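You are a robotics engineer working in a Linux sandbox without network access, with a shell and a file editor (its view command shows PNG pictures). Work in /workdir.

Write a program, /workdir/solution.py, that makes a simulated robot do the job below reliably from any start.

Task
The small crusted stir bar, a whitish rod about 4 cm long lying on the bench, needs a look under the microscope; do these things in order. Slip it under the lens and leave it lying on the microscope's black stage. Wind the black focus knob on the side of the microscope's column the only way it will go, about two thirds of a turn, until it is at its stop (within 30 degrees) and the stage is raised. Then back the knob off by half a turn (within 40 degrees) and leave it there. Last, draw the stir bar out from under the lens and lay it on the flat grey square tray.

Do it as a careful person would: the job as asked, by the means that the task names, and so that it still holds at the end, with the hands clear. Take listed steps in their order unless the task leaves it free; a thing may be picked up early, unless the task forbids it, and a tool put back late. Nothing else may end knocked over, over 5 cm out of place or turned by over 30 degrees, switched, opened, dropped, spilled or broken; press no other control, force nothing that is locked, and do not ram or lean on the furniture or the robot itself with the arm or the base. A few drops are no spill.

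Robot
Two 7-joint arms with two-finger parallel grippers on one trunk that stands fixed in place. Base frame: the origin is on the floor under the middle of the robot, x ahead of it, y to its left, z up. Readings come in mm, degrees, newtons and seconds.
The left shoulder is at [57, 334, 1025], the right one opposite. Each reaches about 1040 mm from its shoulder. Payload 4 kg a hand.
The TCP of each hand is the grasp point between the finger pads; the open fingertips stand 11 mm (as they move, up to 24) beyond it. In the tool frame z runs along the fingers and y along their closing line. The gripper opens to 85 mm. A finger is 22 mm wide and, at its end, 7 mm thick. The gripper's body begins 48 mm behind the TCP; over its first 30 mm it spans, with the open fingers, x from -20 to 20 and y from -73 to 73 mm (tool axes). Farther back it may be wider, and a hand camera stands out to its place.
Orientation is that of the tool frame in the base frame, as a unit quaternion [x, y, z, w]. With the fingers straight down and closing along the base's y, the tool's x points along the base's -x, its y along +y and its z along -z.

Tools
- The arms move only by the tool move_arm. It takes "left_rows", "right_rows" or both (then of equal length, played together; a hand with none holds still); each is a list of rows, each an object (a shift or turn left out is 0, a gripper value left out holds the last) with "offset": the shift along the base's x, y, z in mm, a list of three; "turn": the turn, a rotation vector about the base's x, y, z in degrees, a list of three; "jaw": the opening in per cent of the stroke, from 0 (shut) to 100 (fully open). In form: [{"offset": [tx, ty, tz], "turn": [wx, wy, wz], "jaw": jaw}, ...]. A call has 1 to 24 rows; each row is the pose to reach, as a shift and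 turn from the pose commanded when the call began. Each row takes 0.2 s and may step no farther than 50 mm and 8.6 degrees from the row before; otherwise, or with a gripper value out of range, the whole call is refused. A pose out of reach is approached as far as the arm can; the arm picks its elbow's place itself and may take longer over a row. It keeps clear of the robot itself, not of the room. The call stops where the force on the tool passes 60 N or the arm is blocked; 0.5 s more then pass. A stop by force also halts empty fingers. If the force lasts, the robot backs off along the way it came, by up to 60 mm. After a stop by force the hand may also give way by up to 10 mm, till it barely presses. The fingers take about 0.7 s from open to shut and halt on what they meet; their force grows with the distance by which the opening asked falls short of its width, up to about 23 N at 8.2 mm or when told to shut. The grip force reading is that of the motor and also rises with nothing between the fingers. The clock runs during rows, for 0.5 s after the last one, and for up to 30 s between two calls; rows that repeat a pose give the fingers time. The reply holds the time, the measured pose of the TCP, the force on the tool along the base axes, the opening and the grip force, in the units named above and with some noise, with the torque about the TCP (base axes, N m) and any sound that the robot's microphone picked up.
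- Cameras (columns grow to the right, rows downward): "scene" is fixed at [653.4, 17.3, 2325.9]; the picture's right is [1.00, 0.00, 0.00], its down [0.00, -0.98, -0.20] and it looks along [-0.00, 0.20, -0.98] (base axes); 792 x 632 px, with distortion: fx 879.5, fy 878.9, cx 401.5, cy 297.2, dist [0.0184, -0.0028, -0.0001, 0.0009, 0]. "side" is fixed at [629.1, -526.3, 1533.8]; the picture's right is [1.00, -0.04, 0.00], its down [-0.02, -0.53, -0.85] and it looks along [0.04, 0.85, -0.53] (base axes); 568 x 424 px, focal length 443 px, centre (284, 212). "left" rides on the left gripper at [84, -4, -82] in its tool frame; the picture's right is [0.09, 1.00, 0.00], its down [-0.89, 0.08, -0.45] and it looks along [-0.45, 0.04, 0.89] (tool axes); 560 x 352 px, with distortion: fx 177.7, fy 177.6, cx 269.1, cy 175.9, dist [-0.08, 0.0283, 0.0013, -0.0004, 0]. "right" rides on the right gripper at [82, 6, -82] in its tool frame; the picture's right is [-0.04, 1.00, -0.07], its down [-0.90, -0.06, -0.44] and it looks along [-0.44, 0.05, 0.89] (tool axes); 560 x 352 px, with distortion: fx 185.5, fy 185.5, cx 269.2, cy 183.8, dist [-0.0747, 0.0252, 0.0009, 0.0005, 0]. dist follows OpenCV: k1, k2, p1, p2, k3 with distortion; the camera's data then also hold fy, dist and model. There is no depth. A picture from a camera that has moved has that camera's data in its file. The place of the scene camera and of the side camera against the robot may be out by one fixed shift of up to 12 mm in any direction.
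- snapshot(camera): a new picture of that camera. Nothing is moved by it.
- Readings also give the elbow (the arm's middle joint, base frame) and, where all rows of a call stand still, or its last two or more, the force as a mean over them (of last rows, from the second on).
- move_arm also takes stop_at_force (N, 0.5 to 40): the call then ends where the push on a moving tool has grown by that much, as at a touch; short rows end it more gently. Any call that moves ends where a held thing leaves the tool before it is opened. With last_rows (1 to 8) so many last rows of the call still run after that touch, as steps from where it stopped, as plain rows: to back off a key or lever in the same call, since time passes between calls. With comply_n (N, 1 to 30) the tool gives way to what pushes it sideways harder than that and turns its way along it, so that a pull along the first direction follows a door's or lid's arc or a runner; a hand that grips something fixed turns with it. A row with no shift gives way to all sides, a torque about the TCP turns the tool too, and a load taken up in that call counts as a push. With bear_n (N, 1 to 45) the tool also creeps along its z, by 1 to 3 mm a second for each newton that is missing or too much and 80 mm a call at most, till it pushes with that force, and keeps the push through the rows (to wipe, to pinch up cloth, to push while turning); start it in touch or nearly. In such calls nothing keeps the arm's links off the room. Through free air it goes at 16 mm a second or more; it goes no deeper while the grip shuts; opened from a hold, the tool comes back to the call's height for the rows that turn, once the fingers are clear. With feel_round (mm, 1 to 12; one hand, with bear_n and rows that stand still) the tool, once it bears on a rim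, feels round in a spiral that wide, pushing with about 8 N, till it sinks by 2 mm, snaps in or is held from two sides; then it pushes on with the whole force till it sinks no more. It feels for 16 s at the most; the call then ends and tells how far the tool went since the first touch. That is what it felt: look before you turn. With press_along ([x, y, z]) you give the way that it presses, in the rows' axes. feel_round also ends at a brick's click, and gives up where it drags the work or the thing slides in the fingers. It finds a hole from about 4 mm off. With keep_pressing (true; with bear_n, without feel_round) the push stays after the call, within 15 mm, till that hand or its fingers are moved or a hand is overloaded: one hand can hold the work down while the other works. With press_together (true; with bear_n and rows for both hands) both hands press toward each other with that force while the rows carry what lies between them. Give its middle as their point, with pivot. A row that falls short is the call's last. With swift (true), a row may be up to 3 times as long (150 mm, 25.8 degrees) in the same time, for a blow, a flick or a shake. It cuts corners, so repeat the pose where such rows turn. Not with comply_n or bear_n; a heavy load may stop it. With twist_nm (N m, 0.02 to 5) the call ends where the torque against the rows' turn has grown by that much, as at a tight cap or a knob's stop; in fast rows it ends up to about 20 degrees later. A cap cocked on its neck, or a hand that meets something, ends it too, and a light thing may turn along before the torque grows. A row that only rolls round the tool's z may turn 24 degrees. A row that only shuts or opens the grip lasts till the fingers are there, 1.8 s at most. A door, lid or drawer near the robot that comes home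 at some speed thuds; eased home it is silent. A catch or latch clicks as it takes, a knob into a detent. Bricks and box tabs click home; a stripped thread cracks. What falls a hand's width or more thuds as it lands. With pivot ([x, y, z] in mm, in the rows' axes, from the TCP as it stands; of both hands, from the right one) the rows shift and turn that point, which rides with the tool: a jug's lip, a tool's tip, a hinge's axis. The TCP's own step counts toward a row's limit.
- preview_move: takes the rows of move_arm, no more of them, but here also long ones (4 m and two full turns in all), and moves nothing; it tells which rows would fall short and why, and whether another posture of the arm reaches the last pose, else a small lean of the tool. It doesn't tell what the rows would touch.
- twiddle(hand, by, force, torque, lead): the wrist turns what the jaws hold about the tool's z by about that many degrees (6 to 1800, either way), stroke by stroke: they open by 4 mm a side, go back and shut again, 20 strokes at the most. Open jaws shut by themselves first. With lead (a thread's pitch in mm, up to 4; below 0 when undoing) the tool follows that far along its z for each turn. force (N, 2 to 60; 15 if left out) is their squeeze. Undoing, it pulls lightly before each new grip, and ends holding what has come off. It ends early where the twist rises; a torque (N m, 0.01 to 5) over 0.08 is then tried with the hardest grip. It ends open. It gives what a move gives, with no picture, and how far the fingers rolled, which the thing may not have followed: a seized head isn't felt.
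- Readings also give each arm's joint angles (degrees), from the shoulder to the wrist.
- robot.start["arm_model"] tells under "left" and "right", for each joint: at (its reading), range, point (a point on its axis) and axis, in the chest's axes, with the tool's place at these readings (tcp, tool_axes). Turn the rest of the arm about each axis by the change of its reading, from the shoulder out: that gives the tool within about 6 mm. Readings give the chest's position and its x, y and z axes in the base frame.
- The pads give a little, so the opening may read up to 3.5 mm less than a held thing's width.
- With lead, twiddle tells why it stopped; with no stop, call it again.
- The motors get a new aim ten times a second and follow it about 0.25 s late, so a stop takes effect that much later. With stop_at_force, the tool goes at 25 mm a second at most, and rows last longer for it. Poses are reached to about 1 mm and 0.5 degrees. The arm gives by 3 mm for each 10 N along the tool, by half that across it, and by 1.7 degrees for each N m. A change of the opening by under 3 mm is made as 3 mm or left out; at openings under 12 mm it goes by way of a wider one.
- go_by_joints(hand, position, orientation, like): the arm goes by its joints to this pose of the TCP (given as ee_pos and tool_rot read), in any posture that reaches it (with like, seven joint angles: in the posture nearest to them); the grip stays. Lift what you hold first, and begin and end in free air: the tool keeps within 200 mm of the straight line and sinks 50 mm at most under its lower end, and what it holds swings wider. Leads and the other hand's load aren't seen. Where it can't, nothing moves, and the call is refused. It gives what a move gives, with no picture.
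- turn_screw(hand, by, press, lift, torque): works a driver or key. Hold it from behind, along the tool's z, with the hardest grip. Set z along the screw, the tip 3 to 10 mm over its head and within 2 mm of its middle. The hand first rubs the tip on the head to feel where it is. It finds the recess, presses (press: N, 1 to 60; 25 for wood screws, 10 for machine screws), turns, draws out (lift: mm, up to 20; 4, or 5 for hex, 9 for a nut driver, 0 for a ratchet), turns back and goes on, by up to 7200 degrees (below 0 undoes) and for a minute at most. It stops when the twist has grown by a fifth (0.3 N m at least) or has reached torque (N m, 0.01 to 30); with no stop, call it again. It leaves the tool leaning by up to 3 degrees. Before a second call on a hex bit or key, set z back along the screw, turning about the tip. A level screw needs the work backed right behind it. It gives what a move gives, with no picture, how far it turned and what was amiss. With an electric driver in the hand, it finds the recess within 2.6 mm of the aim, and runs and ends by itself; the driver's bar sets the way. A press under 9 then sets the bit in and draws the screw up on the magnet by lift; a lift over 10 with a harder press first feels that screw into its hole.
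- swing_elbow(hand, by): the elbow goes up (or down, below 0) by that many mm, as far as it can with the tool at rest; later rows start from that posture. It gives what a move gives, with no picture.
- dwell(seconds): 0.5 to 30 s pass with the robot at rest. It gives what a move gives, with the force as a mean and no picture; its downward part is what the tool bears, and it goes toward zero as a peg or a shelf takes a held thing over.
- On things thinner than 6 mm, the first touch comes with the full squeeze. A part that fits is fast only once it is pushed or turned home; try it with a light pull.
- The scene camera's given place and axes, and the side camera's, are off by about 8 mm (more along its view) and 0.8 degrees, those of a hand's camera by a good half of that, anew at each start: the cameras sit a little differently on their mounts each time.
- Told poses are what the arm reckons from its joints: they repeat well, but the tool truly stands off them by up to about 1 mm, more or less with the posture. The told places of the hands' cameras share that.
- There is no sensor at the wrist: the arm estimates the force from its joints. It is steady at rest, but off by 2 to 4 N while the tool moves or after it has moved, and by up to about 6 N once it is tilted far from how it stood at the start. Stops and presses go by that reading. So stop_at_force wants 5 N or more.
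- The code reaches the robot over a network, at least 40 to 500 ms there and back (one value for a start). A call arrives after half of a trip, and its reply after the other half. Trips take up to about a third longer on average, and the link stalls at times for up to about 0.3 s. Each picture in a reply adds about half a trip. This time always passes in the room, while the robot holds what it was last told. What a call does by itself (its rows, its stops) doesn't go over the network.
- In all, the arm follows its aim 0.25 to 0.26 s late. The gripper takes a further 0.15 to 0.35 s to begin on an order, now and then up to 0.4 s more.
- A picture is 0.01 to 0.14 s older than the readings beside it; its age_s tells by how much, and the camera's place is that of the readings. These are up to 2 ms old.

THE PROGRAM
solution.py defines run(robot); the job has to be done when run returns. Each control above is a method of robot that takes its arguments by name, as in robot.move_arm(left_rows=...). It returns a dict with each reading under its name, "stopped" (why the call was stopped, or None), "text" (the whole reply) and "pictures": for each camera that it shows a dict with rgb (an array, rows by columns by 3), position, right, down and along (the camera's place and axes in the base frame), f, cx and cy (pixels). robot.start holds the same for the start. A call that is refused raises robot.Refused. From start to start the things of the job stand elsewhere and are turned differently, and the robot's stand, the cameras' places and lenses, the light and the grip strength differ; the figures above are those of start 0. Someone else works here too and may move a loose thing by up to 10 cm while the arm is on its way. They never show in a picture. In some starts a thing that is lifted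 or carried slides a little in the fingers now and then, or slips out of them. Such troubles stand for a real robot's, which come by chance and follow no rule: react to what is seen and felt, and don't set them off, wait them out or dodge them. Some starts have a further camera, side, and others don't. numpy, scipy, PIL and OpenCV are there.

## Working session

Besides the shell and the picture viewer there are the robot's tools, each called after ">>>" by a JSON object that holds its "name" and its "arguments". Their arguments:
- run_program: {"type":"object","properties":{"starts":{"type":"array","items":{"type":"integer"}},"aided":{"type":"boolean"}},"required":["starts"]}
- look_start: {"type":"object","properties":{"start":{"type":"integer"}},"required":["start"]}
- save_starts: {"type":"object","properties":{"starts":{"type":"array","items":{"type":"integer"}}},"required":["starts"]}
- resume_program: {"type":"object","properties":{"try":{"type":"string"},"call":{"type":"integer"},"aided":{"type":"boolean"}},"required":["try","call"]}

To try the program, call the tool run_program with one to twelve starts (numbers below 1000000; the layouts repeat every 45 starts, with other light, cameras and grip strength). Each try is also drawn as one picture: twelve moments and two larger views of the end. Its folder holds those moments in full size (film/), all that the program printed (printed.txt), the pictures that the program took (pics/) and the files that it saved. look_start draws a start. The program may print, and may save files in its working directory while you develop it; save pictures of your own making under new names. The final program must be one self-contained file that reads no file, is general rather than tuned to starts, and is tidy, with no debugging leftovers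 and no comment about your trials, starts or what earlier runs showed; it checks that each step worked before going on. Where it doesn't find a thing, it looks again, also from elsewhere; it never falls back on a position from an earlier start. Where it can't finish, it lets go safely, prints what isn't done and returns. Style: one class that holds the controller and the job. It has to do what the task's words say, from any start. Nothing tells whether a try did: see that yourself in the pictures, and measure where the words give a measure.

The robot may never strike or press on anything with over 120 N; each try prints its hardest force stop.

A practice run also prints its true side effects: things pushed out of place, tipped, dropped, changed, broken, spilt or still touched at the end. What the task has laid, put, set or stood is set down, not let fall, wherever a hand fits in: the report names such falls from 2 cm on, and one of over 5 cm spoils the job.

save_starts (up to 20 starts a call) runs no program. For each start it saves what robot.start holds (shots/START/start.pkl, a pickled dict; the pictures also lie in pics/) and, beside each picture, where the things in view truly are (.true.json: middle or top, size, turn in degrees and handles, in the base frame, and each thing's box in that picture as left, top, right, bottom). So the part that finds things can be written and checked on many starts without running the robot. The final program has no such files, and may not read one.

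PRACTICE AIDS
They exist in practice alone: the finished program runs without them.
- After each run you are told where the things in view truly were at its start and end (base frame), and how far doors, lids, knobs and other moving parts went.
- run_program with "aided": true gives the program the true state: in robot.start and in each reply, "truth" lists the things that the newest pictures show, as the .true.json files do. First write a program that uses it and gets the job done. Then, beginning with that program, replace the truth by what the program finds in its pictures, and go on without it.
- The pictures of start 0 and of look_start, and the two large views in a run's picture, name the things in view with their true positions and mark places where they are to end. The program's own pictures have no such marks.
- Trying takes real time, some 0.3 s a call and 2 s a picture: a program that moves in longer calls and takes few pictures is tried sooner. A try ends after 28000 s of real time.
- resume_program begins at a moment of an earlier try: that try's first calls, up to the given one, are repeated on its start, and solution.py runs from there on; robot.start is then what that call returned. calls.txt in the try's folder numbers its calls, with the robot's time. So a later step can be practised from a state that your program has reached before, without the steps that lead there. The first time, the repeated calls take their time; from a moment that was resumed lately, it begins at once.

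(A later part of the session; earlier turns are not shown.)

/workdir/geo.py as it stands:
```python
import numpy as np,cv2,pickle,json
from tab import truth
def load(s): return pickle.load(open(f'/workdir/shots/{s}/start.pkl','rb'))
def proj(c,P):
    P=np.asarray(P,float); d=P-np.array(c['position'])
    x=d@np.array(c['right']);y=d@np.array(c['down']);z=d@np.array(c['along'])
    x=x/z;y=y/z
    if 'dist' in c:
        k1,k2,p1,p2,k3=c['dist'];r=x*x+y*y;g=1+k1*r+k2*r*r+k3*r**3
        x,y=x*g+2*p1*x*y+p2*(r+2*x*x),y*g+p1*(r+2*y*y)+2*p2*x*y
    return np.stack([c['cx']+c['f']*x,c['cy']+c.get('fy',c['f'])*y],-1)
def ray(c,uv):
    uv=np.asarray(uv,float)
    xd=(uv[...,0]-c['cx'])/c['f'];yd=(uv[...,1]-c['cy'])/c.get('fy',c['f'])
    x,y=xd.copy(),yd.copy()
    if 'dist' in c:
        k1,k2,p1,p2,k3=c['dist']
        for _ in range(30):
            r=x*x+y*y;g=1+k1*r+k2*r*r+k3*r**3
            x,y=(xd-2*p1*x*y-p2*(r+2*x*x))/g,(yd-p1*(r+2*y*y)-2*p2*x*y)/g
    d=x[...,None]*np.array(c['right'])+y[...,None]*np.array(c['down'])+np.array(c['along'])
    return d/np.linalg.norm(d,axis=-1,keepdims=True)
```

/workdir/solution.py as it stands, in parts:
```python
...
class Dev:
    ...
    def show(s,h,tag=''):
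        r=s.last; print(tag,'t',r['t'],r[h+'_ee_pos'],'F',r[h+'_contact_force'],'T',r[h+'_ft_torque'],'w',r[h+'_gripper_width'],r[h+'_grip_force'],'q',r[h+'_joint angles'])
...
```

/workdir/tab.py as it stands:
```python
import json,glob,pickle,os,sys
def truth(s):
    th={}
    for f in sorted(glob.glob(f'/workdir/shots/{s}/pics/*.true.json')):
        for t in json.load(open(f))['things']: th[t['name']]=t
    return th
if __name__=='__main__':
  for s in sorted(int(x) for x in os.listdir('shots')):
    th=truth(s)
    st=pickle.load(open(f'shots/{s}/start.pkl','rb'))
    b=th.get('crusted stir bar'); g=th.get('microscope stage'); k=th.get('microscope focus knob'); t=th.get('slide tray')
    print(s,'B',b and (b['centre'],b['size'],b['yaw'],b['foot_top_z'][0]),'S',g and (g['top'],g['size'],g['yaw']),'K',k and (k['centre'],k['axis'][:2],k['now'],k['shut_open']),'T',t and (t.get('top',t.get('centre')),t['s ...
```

View /workdir/my/v.png

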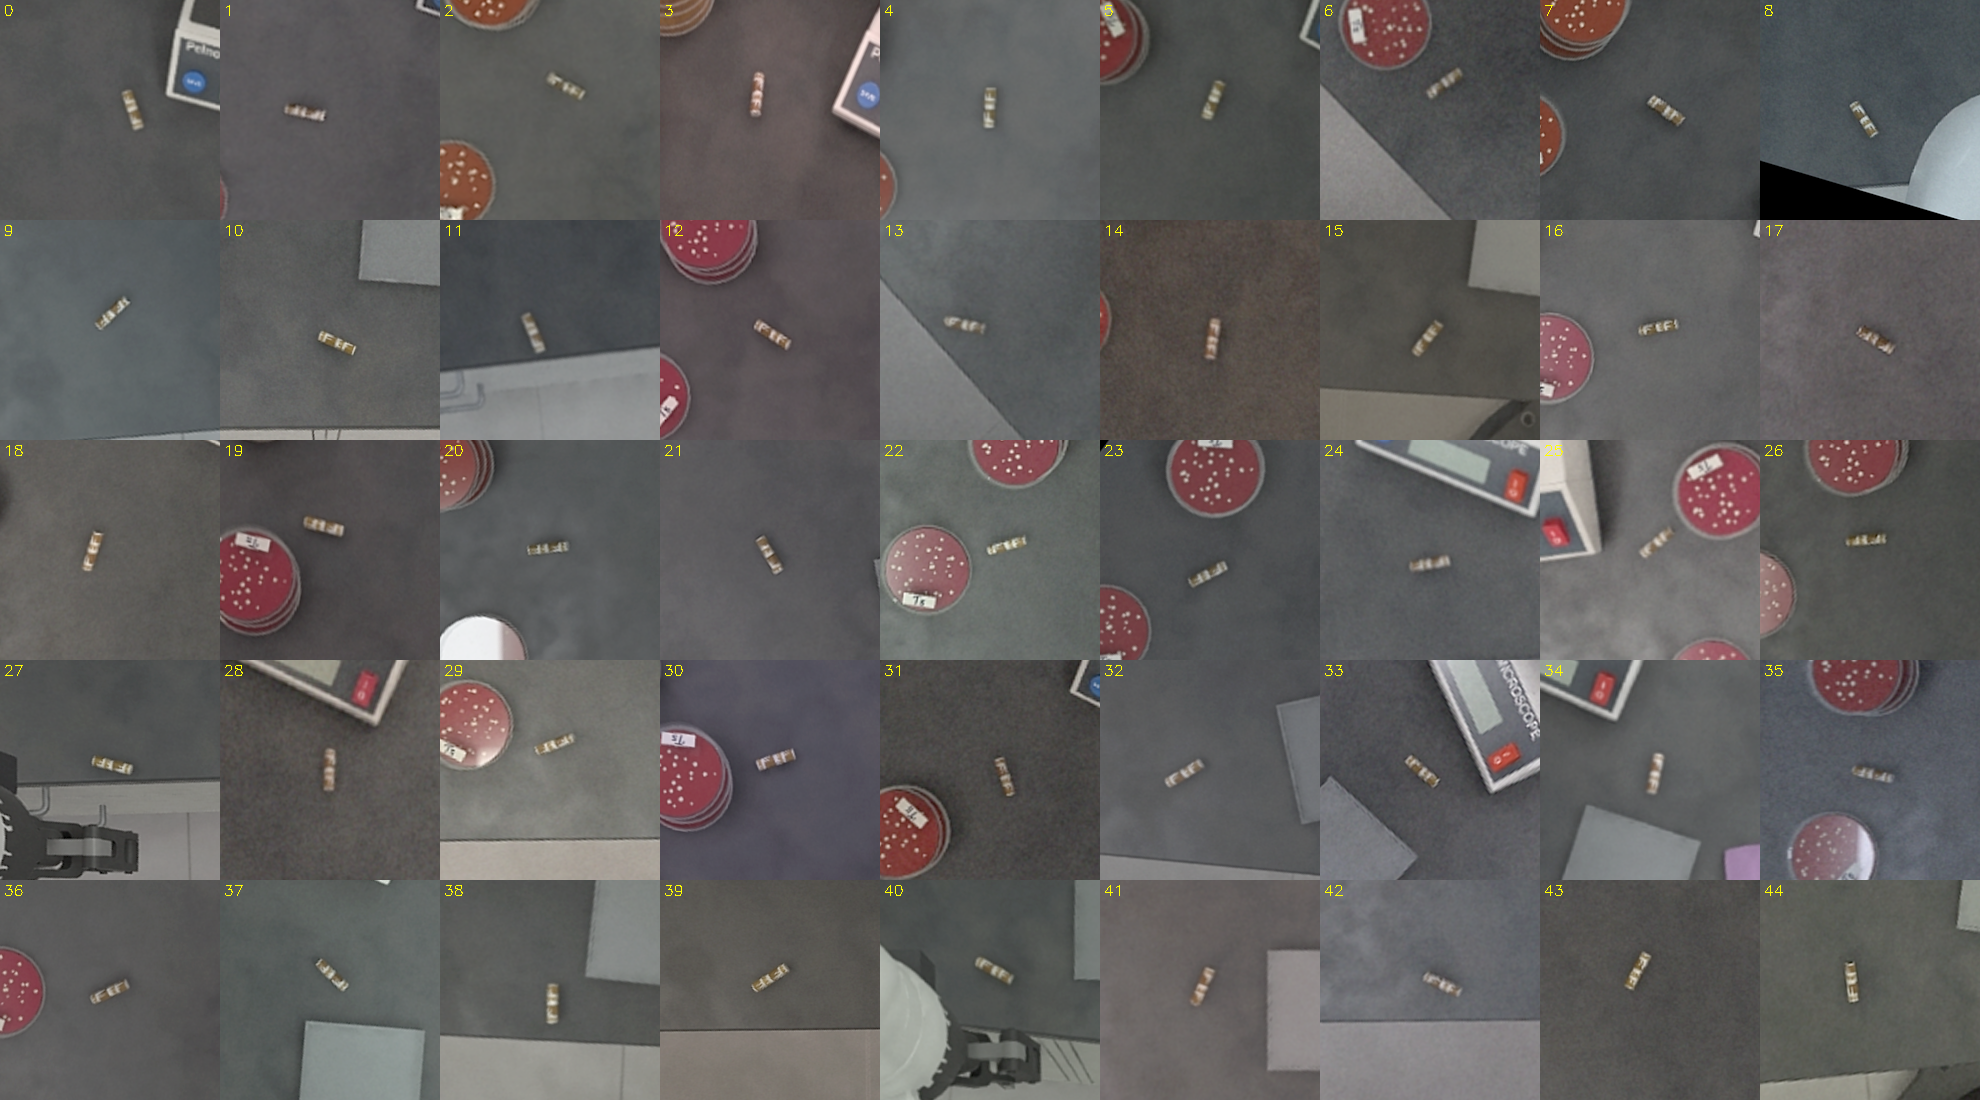

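```bash
cd /workdir
cat > main.py <<'E'
"""Lay a stir bar under a microscope's lens, work the focus knob, and put the bar on a tray.

Lengths are in mm and angles in degrees. The microscope's own frame has its origin on the
lowered stage right under the lens, x to its right (the knob's side), y to its back, z up.
"""
import functools
import itertools

import cv2
import numpy as np
from scipy.ndimage import binary_fill_holes, gaussian_filter1d, map_coordinates
from scipy.optimize import least_squares
from scipy.spatial import ConvexHull
from scipy.spatial.transform import Rotation

HANDS = ("left", "right")
UP = np.array([0.0, 0.0, 1.0])


# ---------------------------------------------------------------- geometry

def turn_about(axis, angle):
    return Rotation.from_rotvec(np.multiply(axis, angle), degrees=True).as_matrix()


def turn_vector(matrix):
    return Rotation.from_matrix(matrix).as_rotvec(degrees=True)


def direction(heading):
    return np.array([np.cos(np.radians(heading)), np.sin(np.radians(heading)), 0.0])


def heading_of(vector):
    return float(np.degrees(np.arctan2(vector[1], vector[0])))


def wrap(angle, period=360.0):
    return (angle + period / 2) % period - period / 2


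def attitude(heading, tilt):
    """Tool axes with the fingers along heading, tilt below level, and the camera on top."""
    c, s, _ = direction(tilt)
    return turn_about(UP, heading) @ np.array([[s, 0, c], [0, -1, 0], [c, 0, -s]])


def box(xs, ys, zs):
    return np.array(list(itertools.product(xs, ys, zs)), float)


def prism(half_x, outline):
    return np.array([[x, y, z] for x in (-half_x, half_x) for y, z in outline], float)


def cylinder(axis, ends, centre, radius, sides=10):
    ring = np.array([direction(360 * k / sides)[:2] for k in range(sides)]) * radius + centre
    return np.vstack([np.insert(ring, axis, end, 1) for end in ends])


def faces(corners):
    """The planes that bound a convex body, as rows of outward normal and offset."""
    return np.unique(ConvexHull(corners).equations.round(5), axis=0)


def gap(points, bodies):
    """A lower bound of the distance from the points to the nearest of these convex bodies."""
    return min(float((body[:, :3] @ points.T + body[:, 3:]).max(0).min()) for body in bodies)


def grid(half, step):
    """Level offsets of the cells of a square map; its columns run along x, its rows along y."""
    x, y = np.meshgrid(*[np.arange(-half, half + step / 2, step)] * 2)
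    return np.dstack([x, y, np.zeros_like(x)])


# ---------------------------------------------------------------- the shapes of things

def on_panel(xs, ups, heights=(0.0,)):
    """Points of the microscope's sloping front panel."""
    c, s, _ = direction(28.4)
    return box(xs, ups, heights) @ np.array([[1, 0, 0], [0, c, s], [0, -s, c]]) + [0, -104, -94.9]


STAGE_HEIGHT, STAGE_TRAVEL = 130.0, 4.0
BLUE_KEY, RED_SWITCH = np.array([-68, -106.5, -91.0]), np.array([72, -107, -91.0])
KNOB = np.array([58.0, 103.1, 20.0])
KNOB_FACE, KNOB_WIDTH, KNOB_RANGE = 60.5, 48.0, 240.0
BAR_LENGTH, BAR_WIDTH = 38.0, 8.0
TRAY_SIDE, TRAY_HEIGHT = 120.0, 4.0

MICROSCOPE = {name: faces(corners) for name, corners in {
    "base": prism(95, [(-127, -130), (-127, -107), (-67, -75), (145, -75), (145, -130)]),
    "keys": on_panel((-82, 82), (-16, 16), (0, 10)),
    "stage": box((-70, 70), (-58, 72), (-12, 0)),
    "column": box((-36, 36), (72, 136), (-75, 200)),
    "head": box((-33, 33), (-28, 100), (140, 200)),
    "screen": box((-112, 112), (5, 55), (190, 330)),
    "turret": cylinder(2, (100, 140), (0, 10), 33),
    "objectives": box((-45, 45), (12, 55), (62, 105)),
    "lens": np.vstack([cylinder(2, (36,), (0, 0), 8), cylinder(2, (100,), (0, 0), 12)]),
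    "stem": cylinder(0, (36, 50), KNOB[1:], 12),
    "knob": cylinder(0, (51, 61), KNOB[1:], 24),
}.items()}
RAISED_STAGE = faces(box((-70, 70), (-58, 72), (-12, STAGE_TRAVEL)))

# Convex parts with a clear outline: their corners, and 1 if darker than the surround, else -1.
OUTLINES = {
    "panel": (on_panel((-88.4, 88.4), (-20.3, 39.8)), 1),
    "display": (on_panel((-40.3, 40.3), (-12.7, 12.0)), -1),
    "stage": (box((-69.1, 69.1), (-57.8, 72.1), (-11.1, 0)), 1),
    "lamp": (cylinder(2, (-74.5, -57.5), (0, 0), 23.3, 24), 1),
    "knob": (cylinder(0, (51.7, 59.5), KNOB[1:], 22.9, 32), 1),
}


def fingertip(opening):
    """How far the fingertips stand beyond the TCP at this opening."""
    return np.sqrt(57.5 ** 2 - (opening / 2 - 5.7) ** 2) - 33.0


def hand_parts(opening):
    """The fingers, gripper, cameras and wrist as convex bodies in the tool frame."""
    y, z = opening / 2, fingertip(opening)
    finger = [
        prism(11, [(y, z), (y + 7.5, z), (y + 8, z - 38), (y, z - 38)]),
        prism(8, [(y + 7, z - 1), (y + 14, z - 12), (y + 15, z - 38), (y + 7, z - 38)]),
        prism(14, [(y + 1, z - 38), (y + 15, z - 37), (y + 31, z - 46), (y + 31, z - 56), (y + 1, z - 50)]),
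        prism(20, [(y + 1, z - 41), (y + 12, z - 40), (y + 14, z - 49), (20, -82), (6, -78)]),
        prism(14, [(y + 20, z - 48), (y + 31, z - 48), (61 + y / 6, -63 - 0.6 * y), (30, -92)]),
    ]
    return finger + [part * [1, -1, 1] for part in finger] + [
        np.vstack([box((-20, 20), (-22, 22), (-62,)), cylinder(2, (-145, -88), (0, 0), 41)]),
        box((-55, -30), (-20, 20), (-124, -80)),
        box((30, 100), (-26, 26), (-112, -78)),
        box((30, 92), (-48, 48), (-165, -128)),
        cylinder(2, (-350, -145), (0, 0), 47),
    ]


@functools.lru_cache(maxsize=None)
def hand_points(opening):
    """Points all over the hand's surface, densest on the fingers."""
    clouds = []
    for part in hand_parts(opening):
        spacing = 3.0 if part[:, 2].max() > -45 else 9.0
        points = []
        for triangle in part[ConvexHull(part).simplices]:
            n = int(np.linalg.norm(triangle - np.roll(triangle, 1, 0), axis=1).max() / spacing) + 1
            shares = [(i, j, n - i - j) for i in range(n + 1) for j in range(n + 1 - i)]
            points.append(np.array(shares) / n @ triangle)
        points = np.vstack([part] + points)
        clouds.append(points[np.unique((points / spacing).round(), axis=0, return_index=True)[1]])
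    return np.vstack(clouds)


# ---------------------------------------------------------------- cameras and pictures

def camera_pose(view, error=None):
    """A view's true place and axes, given the error of its camera's mount (shift and turn)."""
    error = view["mount"] if error is None else error
    axes = np.array([view["right"], view["down"], view["along"]], float).T
    return view["position"] + axes @ error[:3], axes @ turn_about(error[3:], 1.0)


def distort(view, x, y):
    k1, k2, p1, p2, k3 = view.get("dist", np.zeros(5))
    r2 = x * x + y * y
    limited = np.minimum(r2, 6.0)
    gain = np.maximum(1 + limited * (k1 + limited * (k2 + limited * k3)), 0.6)
    return (x * gain + 2 * p1 * x * y + p2 * (r2 + 2 * x * x),
            y * gain + 2 * p2 * x * y + p1 * (r2 + 2 * y * y))


def project(view, points, error=None):
    """The pixels at which points of the base frame show."""
    eye, axes = camera_pose(view, error)
    local = (points - eye) @ axes
    depth = np.maximum(local[..., 2], 0.2 * np.hypot(local[..., 0], local[..., 1]) + 1e-6)
    x, y = distort(view, local[..., 0] / depth, local[..., 1] / depth)
    return np.stack([view["cx"] + view["f"] * x, view["cy"] + view.get("fy", view["f"]) * y], -1) - 0.5


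def sight_line(view, pixel):
    """The direction in the base frame in which a pixel looks."""
    goal = (np.add(pixel, 0.5) - [view["cx"], view["cy"]]) / [view["f"], view.get("fy", view["f"])]
    guess = goal.copy()
    for _ in range(40):
        guess += 0.5 * (goal - distort(view, *guess))
    return camera_pose(view)[1] @ np.append(guess, 1.0)


def sample(image, pixels):
    return map_coordinates(image, [pixels[..., 1], pixels[..., 0]], order=1)


def flatten(view, points):
    """The colours that a view shows at a grid of points, and which of them it sees."""
    pixels = project(view, points).clip(-9999, 9999).astype(np.float32)
    colour = cv2.remap(view["colour"], pixels, None, cv2.INTER_LINEAR, borderMode=cv2.BORDER_REPLICATE)
    return colour, cv2.remap(view["clear"], pixels, None, cv2.INTER_NEAREST) > 0


def neutral_colours(rgb):
    """The picture without its colour cast; most of the room is grey."""
    soft = cv2.blur(rgb.astype(np.float32), (5, 5))[::3, ::3].reshape(-1, 3) + 1
    soft = soft[soft.mean(1) >= np.percentile(soft.mean(1), 25)]
    return rgb.astype(np.float32) / np.median(soft / soft.mean(1, keepdims=True), axis=0)


def best_matches(image, step, headings, rate, count):
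    """Slide a pattern over a square map at several headings; gives (score, offset, heading)s.

    rate gets a function mean(x, y, length, width), the map's mean over a patch of the pattern.
    """
    size, middle = image.shape[::-1], (len(image) - 1) / 2
    best, which = np.zeros(image.shape, np.float32), np.zeros(image.shape)
    for heading in headings:
        warp = cv2.getRotationMatrix2D((middle, middle), float(heading), 1.0)
        turned = cv2.warpAffine(image, warp, size, borderMode=cv2.BORDER_REPLICATE)

        def mean(x, y, length, width):
            patch = cv2.blur(turned, (int(length / step) | 1, int(width / step) | 1))
            return np.roll(patch, (-round(y / step), -round(x / step)), (0, 1))

        score = cv2.warpAffine(rate(mean), warp, size, flags=cv2.INTER_LINEAR | cv2.WARP_INVERSE_MAP)
        which[score > best] = heading
        best = np.maximum(best, score)
    matches = []
    for _ in range(count):
        _, score, _, cell = cv2.minMaxLoc(best)
        matches.append((score, np.append(np.subtract(cell, middle) * step, 0), which[cell[::-1]]))
        cv2.circle(best, cell, int(20 / step), 0, -1)
    return matches


def outline_samples(view, corners, eye, axes):
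    """Points a few pixels apart on a convex part's outline, and the outline's direction there."""
    local = (corners - eye) @ axes
    if local[:, 2].min() < 20:
        return np.empty((0, 3)), np.empty((0, 3))
    flat = view["f"] * local[:, :2] / local[:, 2:]
    ring = cv2.convexHull(flat.astype(np.float32), returnPoints=False).ravel()
    points, ways = [], []
    for a, b in zip(ring, np.roll(ring, -1)):
        n = int(np.clip(np.linalg.norm(flat[b] - flat[a]) / 3 - 1, 1, 24))
        way = corners[b] - corners[a]
        points += [corners[a] + way * (k + 1) / (n + 1) for k in range(n)]
        ways += [way / np.linalg.norm(way)] * n
    return np.array(points), np.array(ways)


def hidden_by(body, eye, points, margin=2.0):
    """Which points lie behind or inside a convex body, seen from eye."""
    slope = (points - eye) @ body[:, :3].T + 1e-9
    cut = (margin - body[:, :3] @ eye - body[:, 3]) / slope
    enter, leave = np.where(slope < 0, cut, 0).max(1), np.where(slope > 0, cut, 1).min(1)
    return enter < leave


def nearest_edges(view, points, ways, polarity, reach):
    """Search across an expected outline for the picture's edge: pixels, normals, and which exist."""
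    pixels = project(view, points)
    along = project(view, points + 0.1 * ways) - pixels
    normals = along[:, ::-1] * [1, -1] * polarity / (np.linalg.norm(along, axis=1, keepdims=True) + 1e-12)
    steps = np.arange(-reach - 2, reach + 2.1, 0.25)
    profile = sample(view["grey"], pixels[:, None] + steps[:, None] * normals[:, None])
    rise = 4 * gaussian_filter1d(profile, 2.5, axis=1, order=1)
    peak = rise[:, 8:-8].argmax(1) + 8
    before, top, after = (rise[np.arange(len(peak)), peak + k] for k in (-1, 0, 1))
    shift = steps[peak] + 0.125 * (before - after) / np.minimum(before - 2 * top + after, -1e-6)
    return pixels + shift[:, None] * normals, normals, top >= np.maximum(np.maximum(before, after), 5.0)


# ---------------------------------------------------------------- finding things

def microscope_edges(view, pose, reach):
    """Model points, the edge pixels found for them, their normals, and how many were sought."""
    origin, frame = pose[:3], turn_about(UP, pose[3])
    eye, axes = camera_pose(view)
    eye, axes = (eye - origin) @ frame, frame.T @ axes
    found, sought = [], 0
    for name, (corners, polarity) in OUTLINES.items():
        points, ways = outline_samples(view, corners, eye, axes)
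        shown = sample(view["clear"], project(view, points @ frame.T + origin)) > 0.99
        for other in MICROSCOPE.keys() - {name, "base", "keys"}:
            shown &= ~hidden_by(MICROSCOPE[other], eye, eye + 0.97 * (points - eye))
        points, ways = points[shown], ways[shown]
        pixels, normals, real = nearest_edges(view, points @ frame.T + origin, ways @ frame.T, polarity, reach)
        found.append((points[real], pixels[real], normals[real]))
        sought += len(points)
    return [np.vstack(column) for column in zip(*found)] + [sought]


def finger_edges(view, reach):
    """The same for the inner edges of the open, empty pads in a hand's own picture."""
    if view.get("opening", 0) < 55:
        return np.empty((0, 3)), np.empty((0, 2)), np.empty((0, 2))
    (tcp, axes), y, z = view["tool"], view["opening"] / 2 + PAD[1], fingertip(view["opening"]) + PAD[2]
    points, ways = [], []
    for side in (-1, 1):
        points += [(x, side * y, z) for x in np.linspace(-7, 7, 8)]
        points += [(-11 + PAD[0], side * y, z - back) for back in np.linspace(5, 30, 8)]
        ways += [(-side, 0, 0)] * 8 + [(0, 0, -side)] * 8
    points = np.array(points) @ axes.T + tcp
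    pixels, normals, real = nearest_edges(view, points, np.array(ways) @ axes.T, -1, reach)
    return points[real], pixels[real], normals[real]


PAD = [0.0, 0.0, 0.0]


def fit_microscope(views, pose, trust, reaches):
    """Fit the microscope's pose (x, y, z, yaw) and the cameras' mount errors to these views.

    trust is how far the given pose may be out. Gives the pose and the share of its outline found.
    """
    mounts = {view["camera"]: view["mount"] for view in views}
    spread = np.concatenate([trust, np.tile([4, 4, 6, 0.6, 0.6, 0.6], len(mounts)), np.full(3 * len(views), 0.3)])
    state = np.concatenate([np.zeros(4), *mounts.values(), np.zeros(3 * len(views))])

    def split(state):
        errors = dict(zip(mounts, state[4:4 + 6 * len(mounts)].reshape(-1, 6)))
        return pose + state[:4], errors, state[4 + 6 * len(mounts):].reshape(-1, 3)

    def misses(state):
        trial, errors, wobbles = split(state)
        frame, parts = turn_about(UP, trial[3]), []
        for view, wobble, body, pads in zip(views, wobbles, bodies, fingers):
            points = np.vstack([body[0] @ frame.T + trial[:3] + wobble, pads[0]])
            miss = project(view, points, errors[view["camera"]]) - np.vstack([body[1], pads[1]])
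            parts.append((miss * np.vstack([body[2], pads[2]])).sum(1))
        return np.concatenate(parts)

    def costs(state, scale):
        miss = misses(state)
        return np.append(np.sign(miss) * scale * np.sqrt(np.log1p((miss / scale) ** 2)), 0.6 * state / spread)

    for reach in reaches:
        bodies = [microscope_edges(view, split(state)[0], reach) for view in views]
        fingers = [finger_edges(view, 1.5 * reach) for view in views]
        state = least_squares(costs, state, args=(max(0.3, reach / 5),), x_scale=spread, max_nfev=12).x
        for camera, error in split(state)[1].items():
            mounts[camera][:] = error
    sought = sum(body[3] + len(pads[0]) for body, pads in zip(bodies, fingers))
    return split(state)[0], np.sum(np.abs(misses(state)) < 0.8) / max(sought, 60)


def guess_microscope(view):
    """A rough pose of the microscope from its blue key and red switch, or None."""
    red, green, blue = cv2.GaussianBlur(view["colour"], (0, 0), 0.8).transpose(2, 0, 1)
    eye, rays = camera_pose(view)[0], []
    for mask in ((blue > 1.5 * red + 10) & (blue > 1.15 * green), red > 1.5 * np.maximum(green, blue) + 10):
        mask = cv2.morphologyEx(mask.astype(np.uint8), cv2.MORPH_CLOSE, np.ones((3, 3)))
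        _, _, stats, centres = cv2.connectedComponentsWithStats(mask)
        lines = [sight_line(view, centre) for centre, area in zip(centres[1:], stats[1:, 4]) if 8 < area < 1500]
        rays.append([line / -line[2] for line in lines if line[2] < -0.1])
    light = np.vstack([on_panel(range(-30, 31, 6), (-5, 5)), box(range(-80, 81, 16), (-62,), (-75,))])
    dark = np.vstack([on_panel((-49, 51), range(-12, 19, 6)), box(range(-80, 81, 16), (-150,), (-130,)),
                      box(range(-50, 51, 10), (-48,), (0,))])
    pattern, shade = np.vstack([light, dark]), np.repeat([1.0, 0.0], [len(light), len(dark)])
    best, pose = 0.4, None
    for to_key, to_switch in itertools.product(*rays):
        drop = np.linalg.norm(RED_SWITCH - BLUE_KEY) / (np.linalg.norm(to_switch - to_key) + 1e-9)
        yaw = heading_of(to_switch - to_key)
        origin = eye + drop * to_key - turn_about(UP, yaw) @ BLUE_KEY
        if 800 < origin[2] < 1150:
            greys = sample(view["grey"], project(view, pattern @ turn_about(UP, yaw).T + origin))
            match = np.mean((greys - greys.mean()) * shade) / (greys.std() * shade.std() + 1)
            if match > best:
                best, pose = match, np.append(origin, yaw)
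    return pose


def find_bench_edge(view, foot):
    """The bench's front edge, between the robot and the microscope's foot: (inward, offset)."""
    best, edge = 0.04, None
    for heading in heading_of(foot) + np.arange(-45, 45, 0.5):
        inward, along = direction(heading), direction(heading + 90)
        offsets = np.arange(250, foot @ inward - 150, 3.0)
        points = foot + np.arange(-450, 451, 15)[:, None, None] * along + (offsets - foot @ inward)[:, None] * inward
        pixels = project(view, points)
        level, seen = np.log(sample(view["grey"], pixels) + 5), sample(view["clear"], pixels) > 0.99
        step = ((level[:, :-4] - level[:, 4:]).clip(-0.3, 0.3) * (seen[:, :-4] & seen[:, 4:])).mean(0)
        if step.size and step.max() > best:
            best, edge = step.max(), (inward, offsets[step.argmax() + 2])
    return edge


def crust_map(view, points, step):
    """How much lighter or browner than its surround each cell of a map is; also how much browner."""
    colour, seen = flatten(view, points)
    ground = cv2.medianBlur(colour.clip(0, 255).astype(np.uint8), int(31 / step) | 1).astype(np.float32)
    excess = (colour - ground) / (0.5 * ground.mean(2, keepdims=True) + 30)
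    plain = seen & (np.ptp(ground, axis=2) < 0.35 * ground.max(2) + 6) | seen & (ground.argmin(2) == 1) & (
        ground[..., 2] > 0.8 * ground[..., 0])
    brown = (excess[..., 0] - excess[..., 2]) * plain
    return (excess[..., 0].clip(0) * plain + 1.5 * brown.clip(0)).clip(0, 0.9), brown


def find_bars(view, centre, half, step):
    """Rods like the stir bar at the height of centre, best first, as (score, middle, heading)."""
    def rate(mean):
        inside = np.min([mean(x, 0, 11, 5) for x in (-12, 0, 12)], axis=0)
        around = [mean(x, y, 20, 4) for x in (-10, 10) for y in (-11, 11)] + [mean(x, 0, 5, 7) for x in (-27, 27)]
        return inside - 1.3 * np.max(around, axis=0)

    crust, _ = crust_map(view, centre + grid(half, step), step)
    cells, bars = grid(40, 0.5), []
    for score, offset, heading in best_matches(crust, step, range(0, 180, 10), rate, 8):
        if score < 0.1:
            break
        crust, brown = crust_map(view, centre + offset + cells, 0.5)
        middle = np.zeros(3)
        for _ in range(3):
            x, y, _ = np.abs((cells - middle) @ turn_about(UP, heading)).transpose(2, 0, 1)
            level = np.median(crust[(x < 15) & (y < 2.5)])
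            weight = (crust - 0.3 * level).clip(0, 0.3 * level) * (x < 25) * (y < 8) + 1e-9
            middle = np.average(cells.reshape(-1, 3), axis=0, weights=weight.ravel())
            spreads, axes = np.linalg.eigh(np.cov(cells.reshape(-1, 3)[:, :2].T, aweights=weight.ravel()))
            heading = heading_of(axes[:, 1])
        width, length = np.sqrt(12 * spreads.clip(0))
        tint = np.average(brown, weights=weight)
        if 30 < length < 49 and 5 < width < 15 and tint > 0.06:
            bars.append((score + min(tint, 0.3), centre + offset + middle, heading))
    return sorted(bars, key=lambda bar: -bar[0])


def find_trays(view, centre, half, step):
    """Plain grey squares like the tray at the height of centre, as (score, middle, heading)."""
    def rate(mean):
        inner, outer = TRAY_SIDE / 2 - 8, TRAY_SIDE / 2 + 8
        steps = [mean(side * inner, at, 7, 50) - mean(side * outer, at, 7, 50) for side in (-1, 1) for at in (-27, 27)]
        steps += [mean(at, side * inner, 50, 7) - mean(at, side * outer, 50, 7) for side in (-1, 1) for at in (-27, 27)]
        steps = np.sort(steps, axis=0)
        return np.maximum(steps[1:5].mean(0), -steps[3:7].mean(0))

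    cells = grid(half, step)
    level = np.log(flatten(view, centre + cells)[0].mean(2) + 5)
    trays = []
    for score, offset, heading in best_matches(level, step, range(0, 90, 5), rate, 25):
        colour, seen = flatten(view, centre + offset + grid(46, 2) @ turn_about(UP, heading).T)
        colour = cv2.blur(colour, (3, 3)).reshape(-1, 3) + 5
        shade = np.median(colour, axis=0)
        low, high = np.percentile(colour.mean(1), (8, 88))
        if score > 0.07 and seen.mean() > 0.7 and np.ptp(shade) < 0.18 * shade.max() and high < 1.3 * low:
            trays.append((score, centre + offset, heading))
    return trays


def find_clutter(view, points):
    """Which cells of a map of the bench hold something coloured or white, and which are seen."""
    colour, seen = flatten(view, points)
    colour = cv2.blur(colour, (3, 3))
    grey = colour.mean(2)
    bench = np.percentile(grey[seen], 30) if seen.any() else 255.0
    return (np.ptp(colour, axis=2) > 0.2 * colour.max(2) + 6) | (grey > 2.1 * bench), seen


def read_pointer(view, origin, frame):
    """The angle of the white line on the knob's face, rising as the knob is wound, or None."""
    angles = np.arange(0, 360, 2.0)
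    ways = np.array([[0, -c, s] for c, s, _ in map(direction, angles)])[:, None]
    line = [KNOB_FACE, *KNOB[1:]] + np.arange(8, 19.0)[:, None] * ways
    left, middle, right = (
        sample(view["grey"], project(view, (line + aside * np.cross(ways, [1, 0, 0])) @ frame.T + origin))
        for aside in (-3.5, 0, 3.5))
    ridge = gaussian_filter1d(np.median(middle - np.maximum(left, right), axis=1).clip(0), 1.5, mode="wrap")
    return float(angles[ridge.argmax()]) if ridge.max() > 5 else None
E
cat > t1.py <<'E'
import sys,time
from main import *
from geo import load,truth
np.set_printoptions(precision=1,suppress=True,linewidth=200)
def mk(p,cam):
    v=dict(p);v['camera']=cam;v['mount']=np.zeros(6);v['colour']=neutral_colours(p['rgb']);v['grey']=v['colour'].mean(2)
    c=np.zeros(v['grey'].shape,np.float32);c[3:-3,3:-3]=1;v['clear']=c;return v
if __name__=='__main__':
  cam=sys.argv[1];ims=[]
  for s in range(int(sys.argv[2]),int(sys.argv[3])):
    t0=time.time();st=load(s);t=truth(s);v=mk(st['pictures'][cam],cam)
    T=np.append(t['microscope stage']['top'],t['microscope stage']['yaw'])
    g=guess_microscope(v)
    if g is None: print(s,'none');continue
    p,q=fit_microscope([v],g,[60,60,60,8],(5,3,2,2))
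    foot=p[:3]-[0,0,130];e=find_bench_edge(v,foot)
    c=foot+turn_about(UP,p[3])@[0,-250,0]
    B=find_bars(v,c+[0,0,4],600,2);B=[b for b in B if e is None or b[1]@e[0]>e[1]-10]
    Tr=find_trays(v,c+[0,0,5],600,3);Tr=[b for b in Tr if e is None or b[1]@e[0]>e[1]+30]
    tb=t['crusted stir bar'];tt=t['slide tray'];tt=np.array(tt.get('top',tt.get('centre')))
    print(s,(p-T).round().astype(int),'%.2f'%q,'edge',e and (round(heading_of(e[0])-p[3]),round(foot@e[0]-e[1])),'B',[(round(float(b[0]),2),int(np.linalg.norm((b[1]-tb['centre'])[:2]))) for b in B[:3]],'T',[(round(b[0],2),int(np.linalg.norm((b[1]-tt)[:2]))) for b in Tr[:3]],'%.1fs'%(time.time()-t0))
E
python3 t1.py scene 0 60 2>&1 | sed 's/, /,/g; s/  */ /g'
```

```text
0 [-27 -4 -3 0] 1.00 edge (111,436) B [(1.15,28),(0.77,475)] T [(0.86,669),(0.53,27),(0.48,652)] 0.8s
1 [-29 22 -3 0] 0.95 edge (112,438) B [(1.08,37)] T [(0.91,686),(0.52,668),(0.5,37)] 0.7s
2 [-7 10 -4 0] 0.99 edge (112,439) B [(1.01,13),(0.49,171)] T [(0.96,718),(0.48,17),(0.36,700)] 0.7s
3 [-35 21 9 0] 0.91 edge (111,435) B [(1.18,39),(0.72,379)] T [(0.55,585),(0.53,41),(0.36,640)] 0.7s
4 [-26 0 0 -1] 0.96 edge (112,440) B [(1.18,22),(0.54,181),(0.45,209)] T [(0.86,680),(0.53,698),(0.36,25)] 0.8s
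5 [-20 -2 15 -1] 1.00 edge (112,440) B [(1.17,16)] T [(0.98,724),(0.58,22),(0.46,813)] 0.7s
6 [-2 4 9 0] 0.98 edge (112,432) B [(1.11,5),(0.92,919),(0.9,580)] T [(0.92,768),(0.71,607),(0.51,5)] 0.7s
7 [-28 5 -14 -1] 0.91 edge (111,435) B [(1.15,24),(0.95,651),(0.87,350)] T [(0.53,25),(0.43,603),(0.4,619)] 0.8s
8 [-33 8 -8 0] 0.97 edge (112,432) B [(1.11,32),(0.61,411),(0.53,358)] T [(0.85,517),(0.51,31),(0.49,579)] 0.8s
9 [-13 -6 11 -1] 0.93 edge (112,441) B [(1.16,13),(0.63,274)] T [(0.59,19),(0.44,506)] 0.7s
10 [-16 -8 -11 0] 0.95 edge (112,437) B [(1.16,17),(0.61,474)] T [(0.82,523),(0.53,16),(0.45,573)] 0.7s
11 [ -8 21 -13 1] 0.95 edge (112,439) B [(1.16,18),(0.77,615)] T [(0.52,15),(0.49,666),(0.46,740)] 0.8s
12 [-31 2 -2 0] 0.93 edge (112,440) B [(1.16,29),(0.75,470),(0.65,265)] T [(0.83,629),(0.52,30),(0.5,683)] 0.7s
13 [-10 26 21 -1] 0.96 edge (112,437) B [(1.11,32),(0.55,374),(0.48,320)] T [(0.53,690),(0.46,365),(0.45,697)] 0.7s
14 [-14 1 -9 0] 0.95 edge (111,438) B [(1.07,12)] T [(0.61,618),(0.6,13),(0.52,637)] 0.7s
15 [-23 9 3 0] 1.00 edge (112,440) B [(1.16,27)] T [(0.67,26)] 0.7s
16 none
17 none
18 [-10 14 16 0] 0.95 edge (112,438) B [(1.17,17),(0.48,227)] T [(0.43,20)] 0.8s
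19 [-12 11 -4 1] 0.94 edge (111,436) B [(1.15,18),(0.78,320),(0.76,374)] T [(0.68,626),(0.58,618),(0.55,651)] 0.8s
20 [-17 8 1 0] 0.95 edge (112,440) B [(1.14,22),(0.55,239)] T [(0.53,17),(0.34,434)] 0.7s
21 [-20 8 7 0] 0.99 edge (112,441) B [(1.16,23),(0.64,563),(0.59,185)] T [(0.84,756),(0.58,740),(0.53,21)] 0.8s
22 [-19 -3 -1 0] 0.99 edge (112,436) B [(1.12,22),(0.49,409)] T [(0.45,19)] 0.7s
23 [-34 11 34 0] 1.00 edge (112,437) B [(1.15,37),(0.52,223),(0.47,356)] T [(0.43,35)] 0.7s
24 [-32 9 -6 0] 0.92 edge (112,439) B [(1.17,34),(0.68,125),(0.67,109)] T [(0.92,758),(0.55,740),(0.49,835)] 0.7s
25 [-16 17 8 1] 1.00 edge (112,433) B [(1.15,28),(0.6,335)] T [(0.9,646),(0.5,19),(0.44,664)] 0.7s
26 [-13 14 2 0] 0.93 edge (112,440) B [(1.15,21)] T [(0.65,18),(0.42,426)] 0.8s
27 [-21 -9 -5 0] 0.86 edge (113,436) B [(1.17,19),(0.67,408)] T [(0.81,719),(0.58,21),(0.54,567)] 0.7s
28 [-17 -11 -6 0] 0.89 edge (112,441) B [(1.14,18),(0.75,574),(0.69,657)] T [(0.62,17),(0.62,658),(0.52,633)] 0.8s
29 [ -9 2 -14 0] 0.90 edge (112,438) B [(1.1,11),(0.47,302)] T [(0.68,352),(0.42,7),(0.42,387)] 0.7s
30 [-13 2 -7 0] 0.95 edge (110,434) B [(1.17,13),(0.73,271),(0.67,326)] T [(0.7,632),(0.56,13),(0.42,669)] 0.8s
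31 [-29 -2 4 0] 0.99 edge (112,440) B [(1.12,30),(0.41,106)] T [(0.64,29)] 0.7s
32 [-13 16 9 -1] 0.94 edge (112,432) B [(1.18,24),(0.58,275),(0.54,320)] T [(0.44,319),(0.42,23),(0.29,320)] 0.7s
33 none
34 [-21 -7 -14 -1] 0.96 edge (112,437) B [(1.18,21),(0.76,731),(0.51,98)] T [(0.65,561),(0.58,614),(0.53,22)] 0.7s
35 [-15 8 8 0] 0.91 edge (111,437) B [(1.11,19),(0.65,269)] T [(0.94,694),(0.5,17),(0.34,310)] 0.7s
36 [-16 9 7 1] 0.99 edge (112,440) B [(1.13,21),(0.65,294),(0.56,206)] T [(0.32,16)] 0.7s
37 [-30 8 5 -1] 0.92 edge (112,439) B [(1.14,33),(0.62,76),(0.44,410)] T [(0.55,35),(0.34,53)] 0.8s
38 [-32 13 3 0] 0.89 edge (112,437) B [(1.17,35),(0.7,301),(0.66,536)] T [(0.76,303),(0.69,32),(0.33,313)] 0.7s
39 [-16 -7 -8 -1] 0.91 edge (112,439) B [(1.16,14),(0.48,409)] T [(0.7,244),(0.6,13),(0.32,248)] 0.7s
40 none
41 [-25 9 -3 1] 1.00 edge (112,438) B [(1.14,29),(0.71,192)] T [(0.83,648),(0.58,25),(0.46,630)] 0.8s
42 [-24 7 -2 1] 0.97 edge (112,433) B [(1.09,30),(0.71,319),(0.5,302)] T [(0.91,755),(0.63,737),(0.54,770)] 0.8s
43 [-20 7 6 -1] 1.00 edge (112,437) B [(1.16,20),(0.56,203),(0.5,147)] T [(0.62,22),(0.25,494)] 0.7s
44 [-19 15 10 0] 0.98 edge (112,440) B [(1.18,26),(0.67,245)] T [(0.59,25)] 0.8s
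45 [-23 11 -4 0] 0.95 edge (113,438) B [(1.14,24)] T [(0.84,695),(0.64,25),(0.58,590)] 0.8s
46 [-14 -6 -1 0] 0.92 edge (113,435) B [(1.15,12),(1.02,436),(0.72,443)] T [(0.61,645),(0.57,626),(0.44,15)] 0.8s
47 [-30 2 -20 0] 0.93 edge (111,437) B [(1.14,27)] T [(0.59,26),(0.58,549),(0.44,581)] 0.8s
48 [-14 0 -5 0] 0.92 edge (113,434) B [(1.17,13),(0.73,425),(0.51,76)] T [(0.46,12)] 0.8s
49 [ -7 3 -21 0] 0.94 edge (111,437) B [(1.16,7),(0.76,364),(0.62,445)] T [(0.57,618),(0.55,5),(0.47,648)] 0.7s
50 [-13 9 -19 0] 0.91 edge (111,440) B [(1.17,14),(0.67,329),(0.56,466)] T [(0.98,728),(0.57,18),(0.54,559)] 0.8s
51 [ -3 0 -15 1] 0.84 edge (111,438) B [(1.13,1),(0.66,108)] T [(0.97,781),(0.59,620),(0.51,2)] 0.8s
52 none
53 [-28 3 1 0] 0.94 edge (112,441) B [(1.1,31),(0.62,286)] T [(0.82,713),(0.43,30)] 0.7s
54 none
55 [-16 4 -10 0] 0.86 edge (112,440) B [(1.16,17),(0.5,393)] T [(0.86,744),(0.58,13),(0.56,538)] 0.7s
56 [-27 20 20 -1] 0.99 edge (113,435) B [(1.16,35),(0.59,353),(0.49,149)] T [(0.55,34)] 0.7s
57 [-26 7 3 0] 0.98 edge (111,437) B [(1.17,25),(0.84,475),(0.71,271)] T [(0.99,737),(0.57,625),(0.56,26)] 0.7s
58 [ 2 28 -18 0] 0.93 edge (112,439) B [(1.16,28),(0.93,926),(0.8,933)] T [(0.88,522),(0.67,28),(0.45,596)] 0.8s
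59 [-24 -4 5 0] 0.96 edge (112,440) B [(1.1,24)] T [(0.94,663),(0.75,588),(0.51,628)] 0.8s
```

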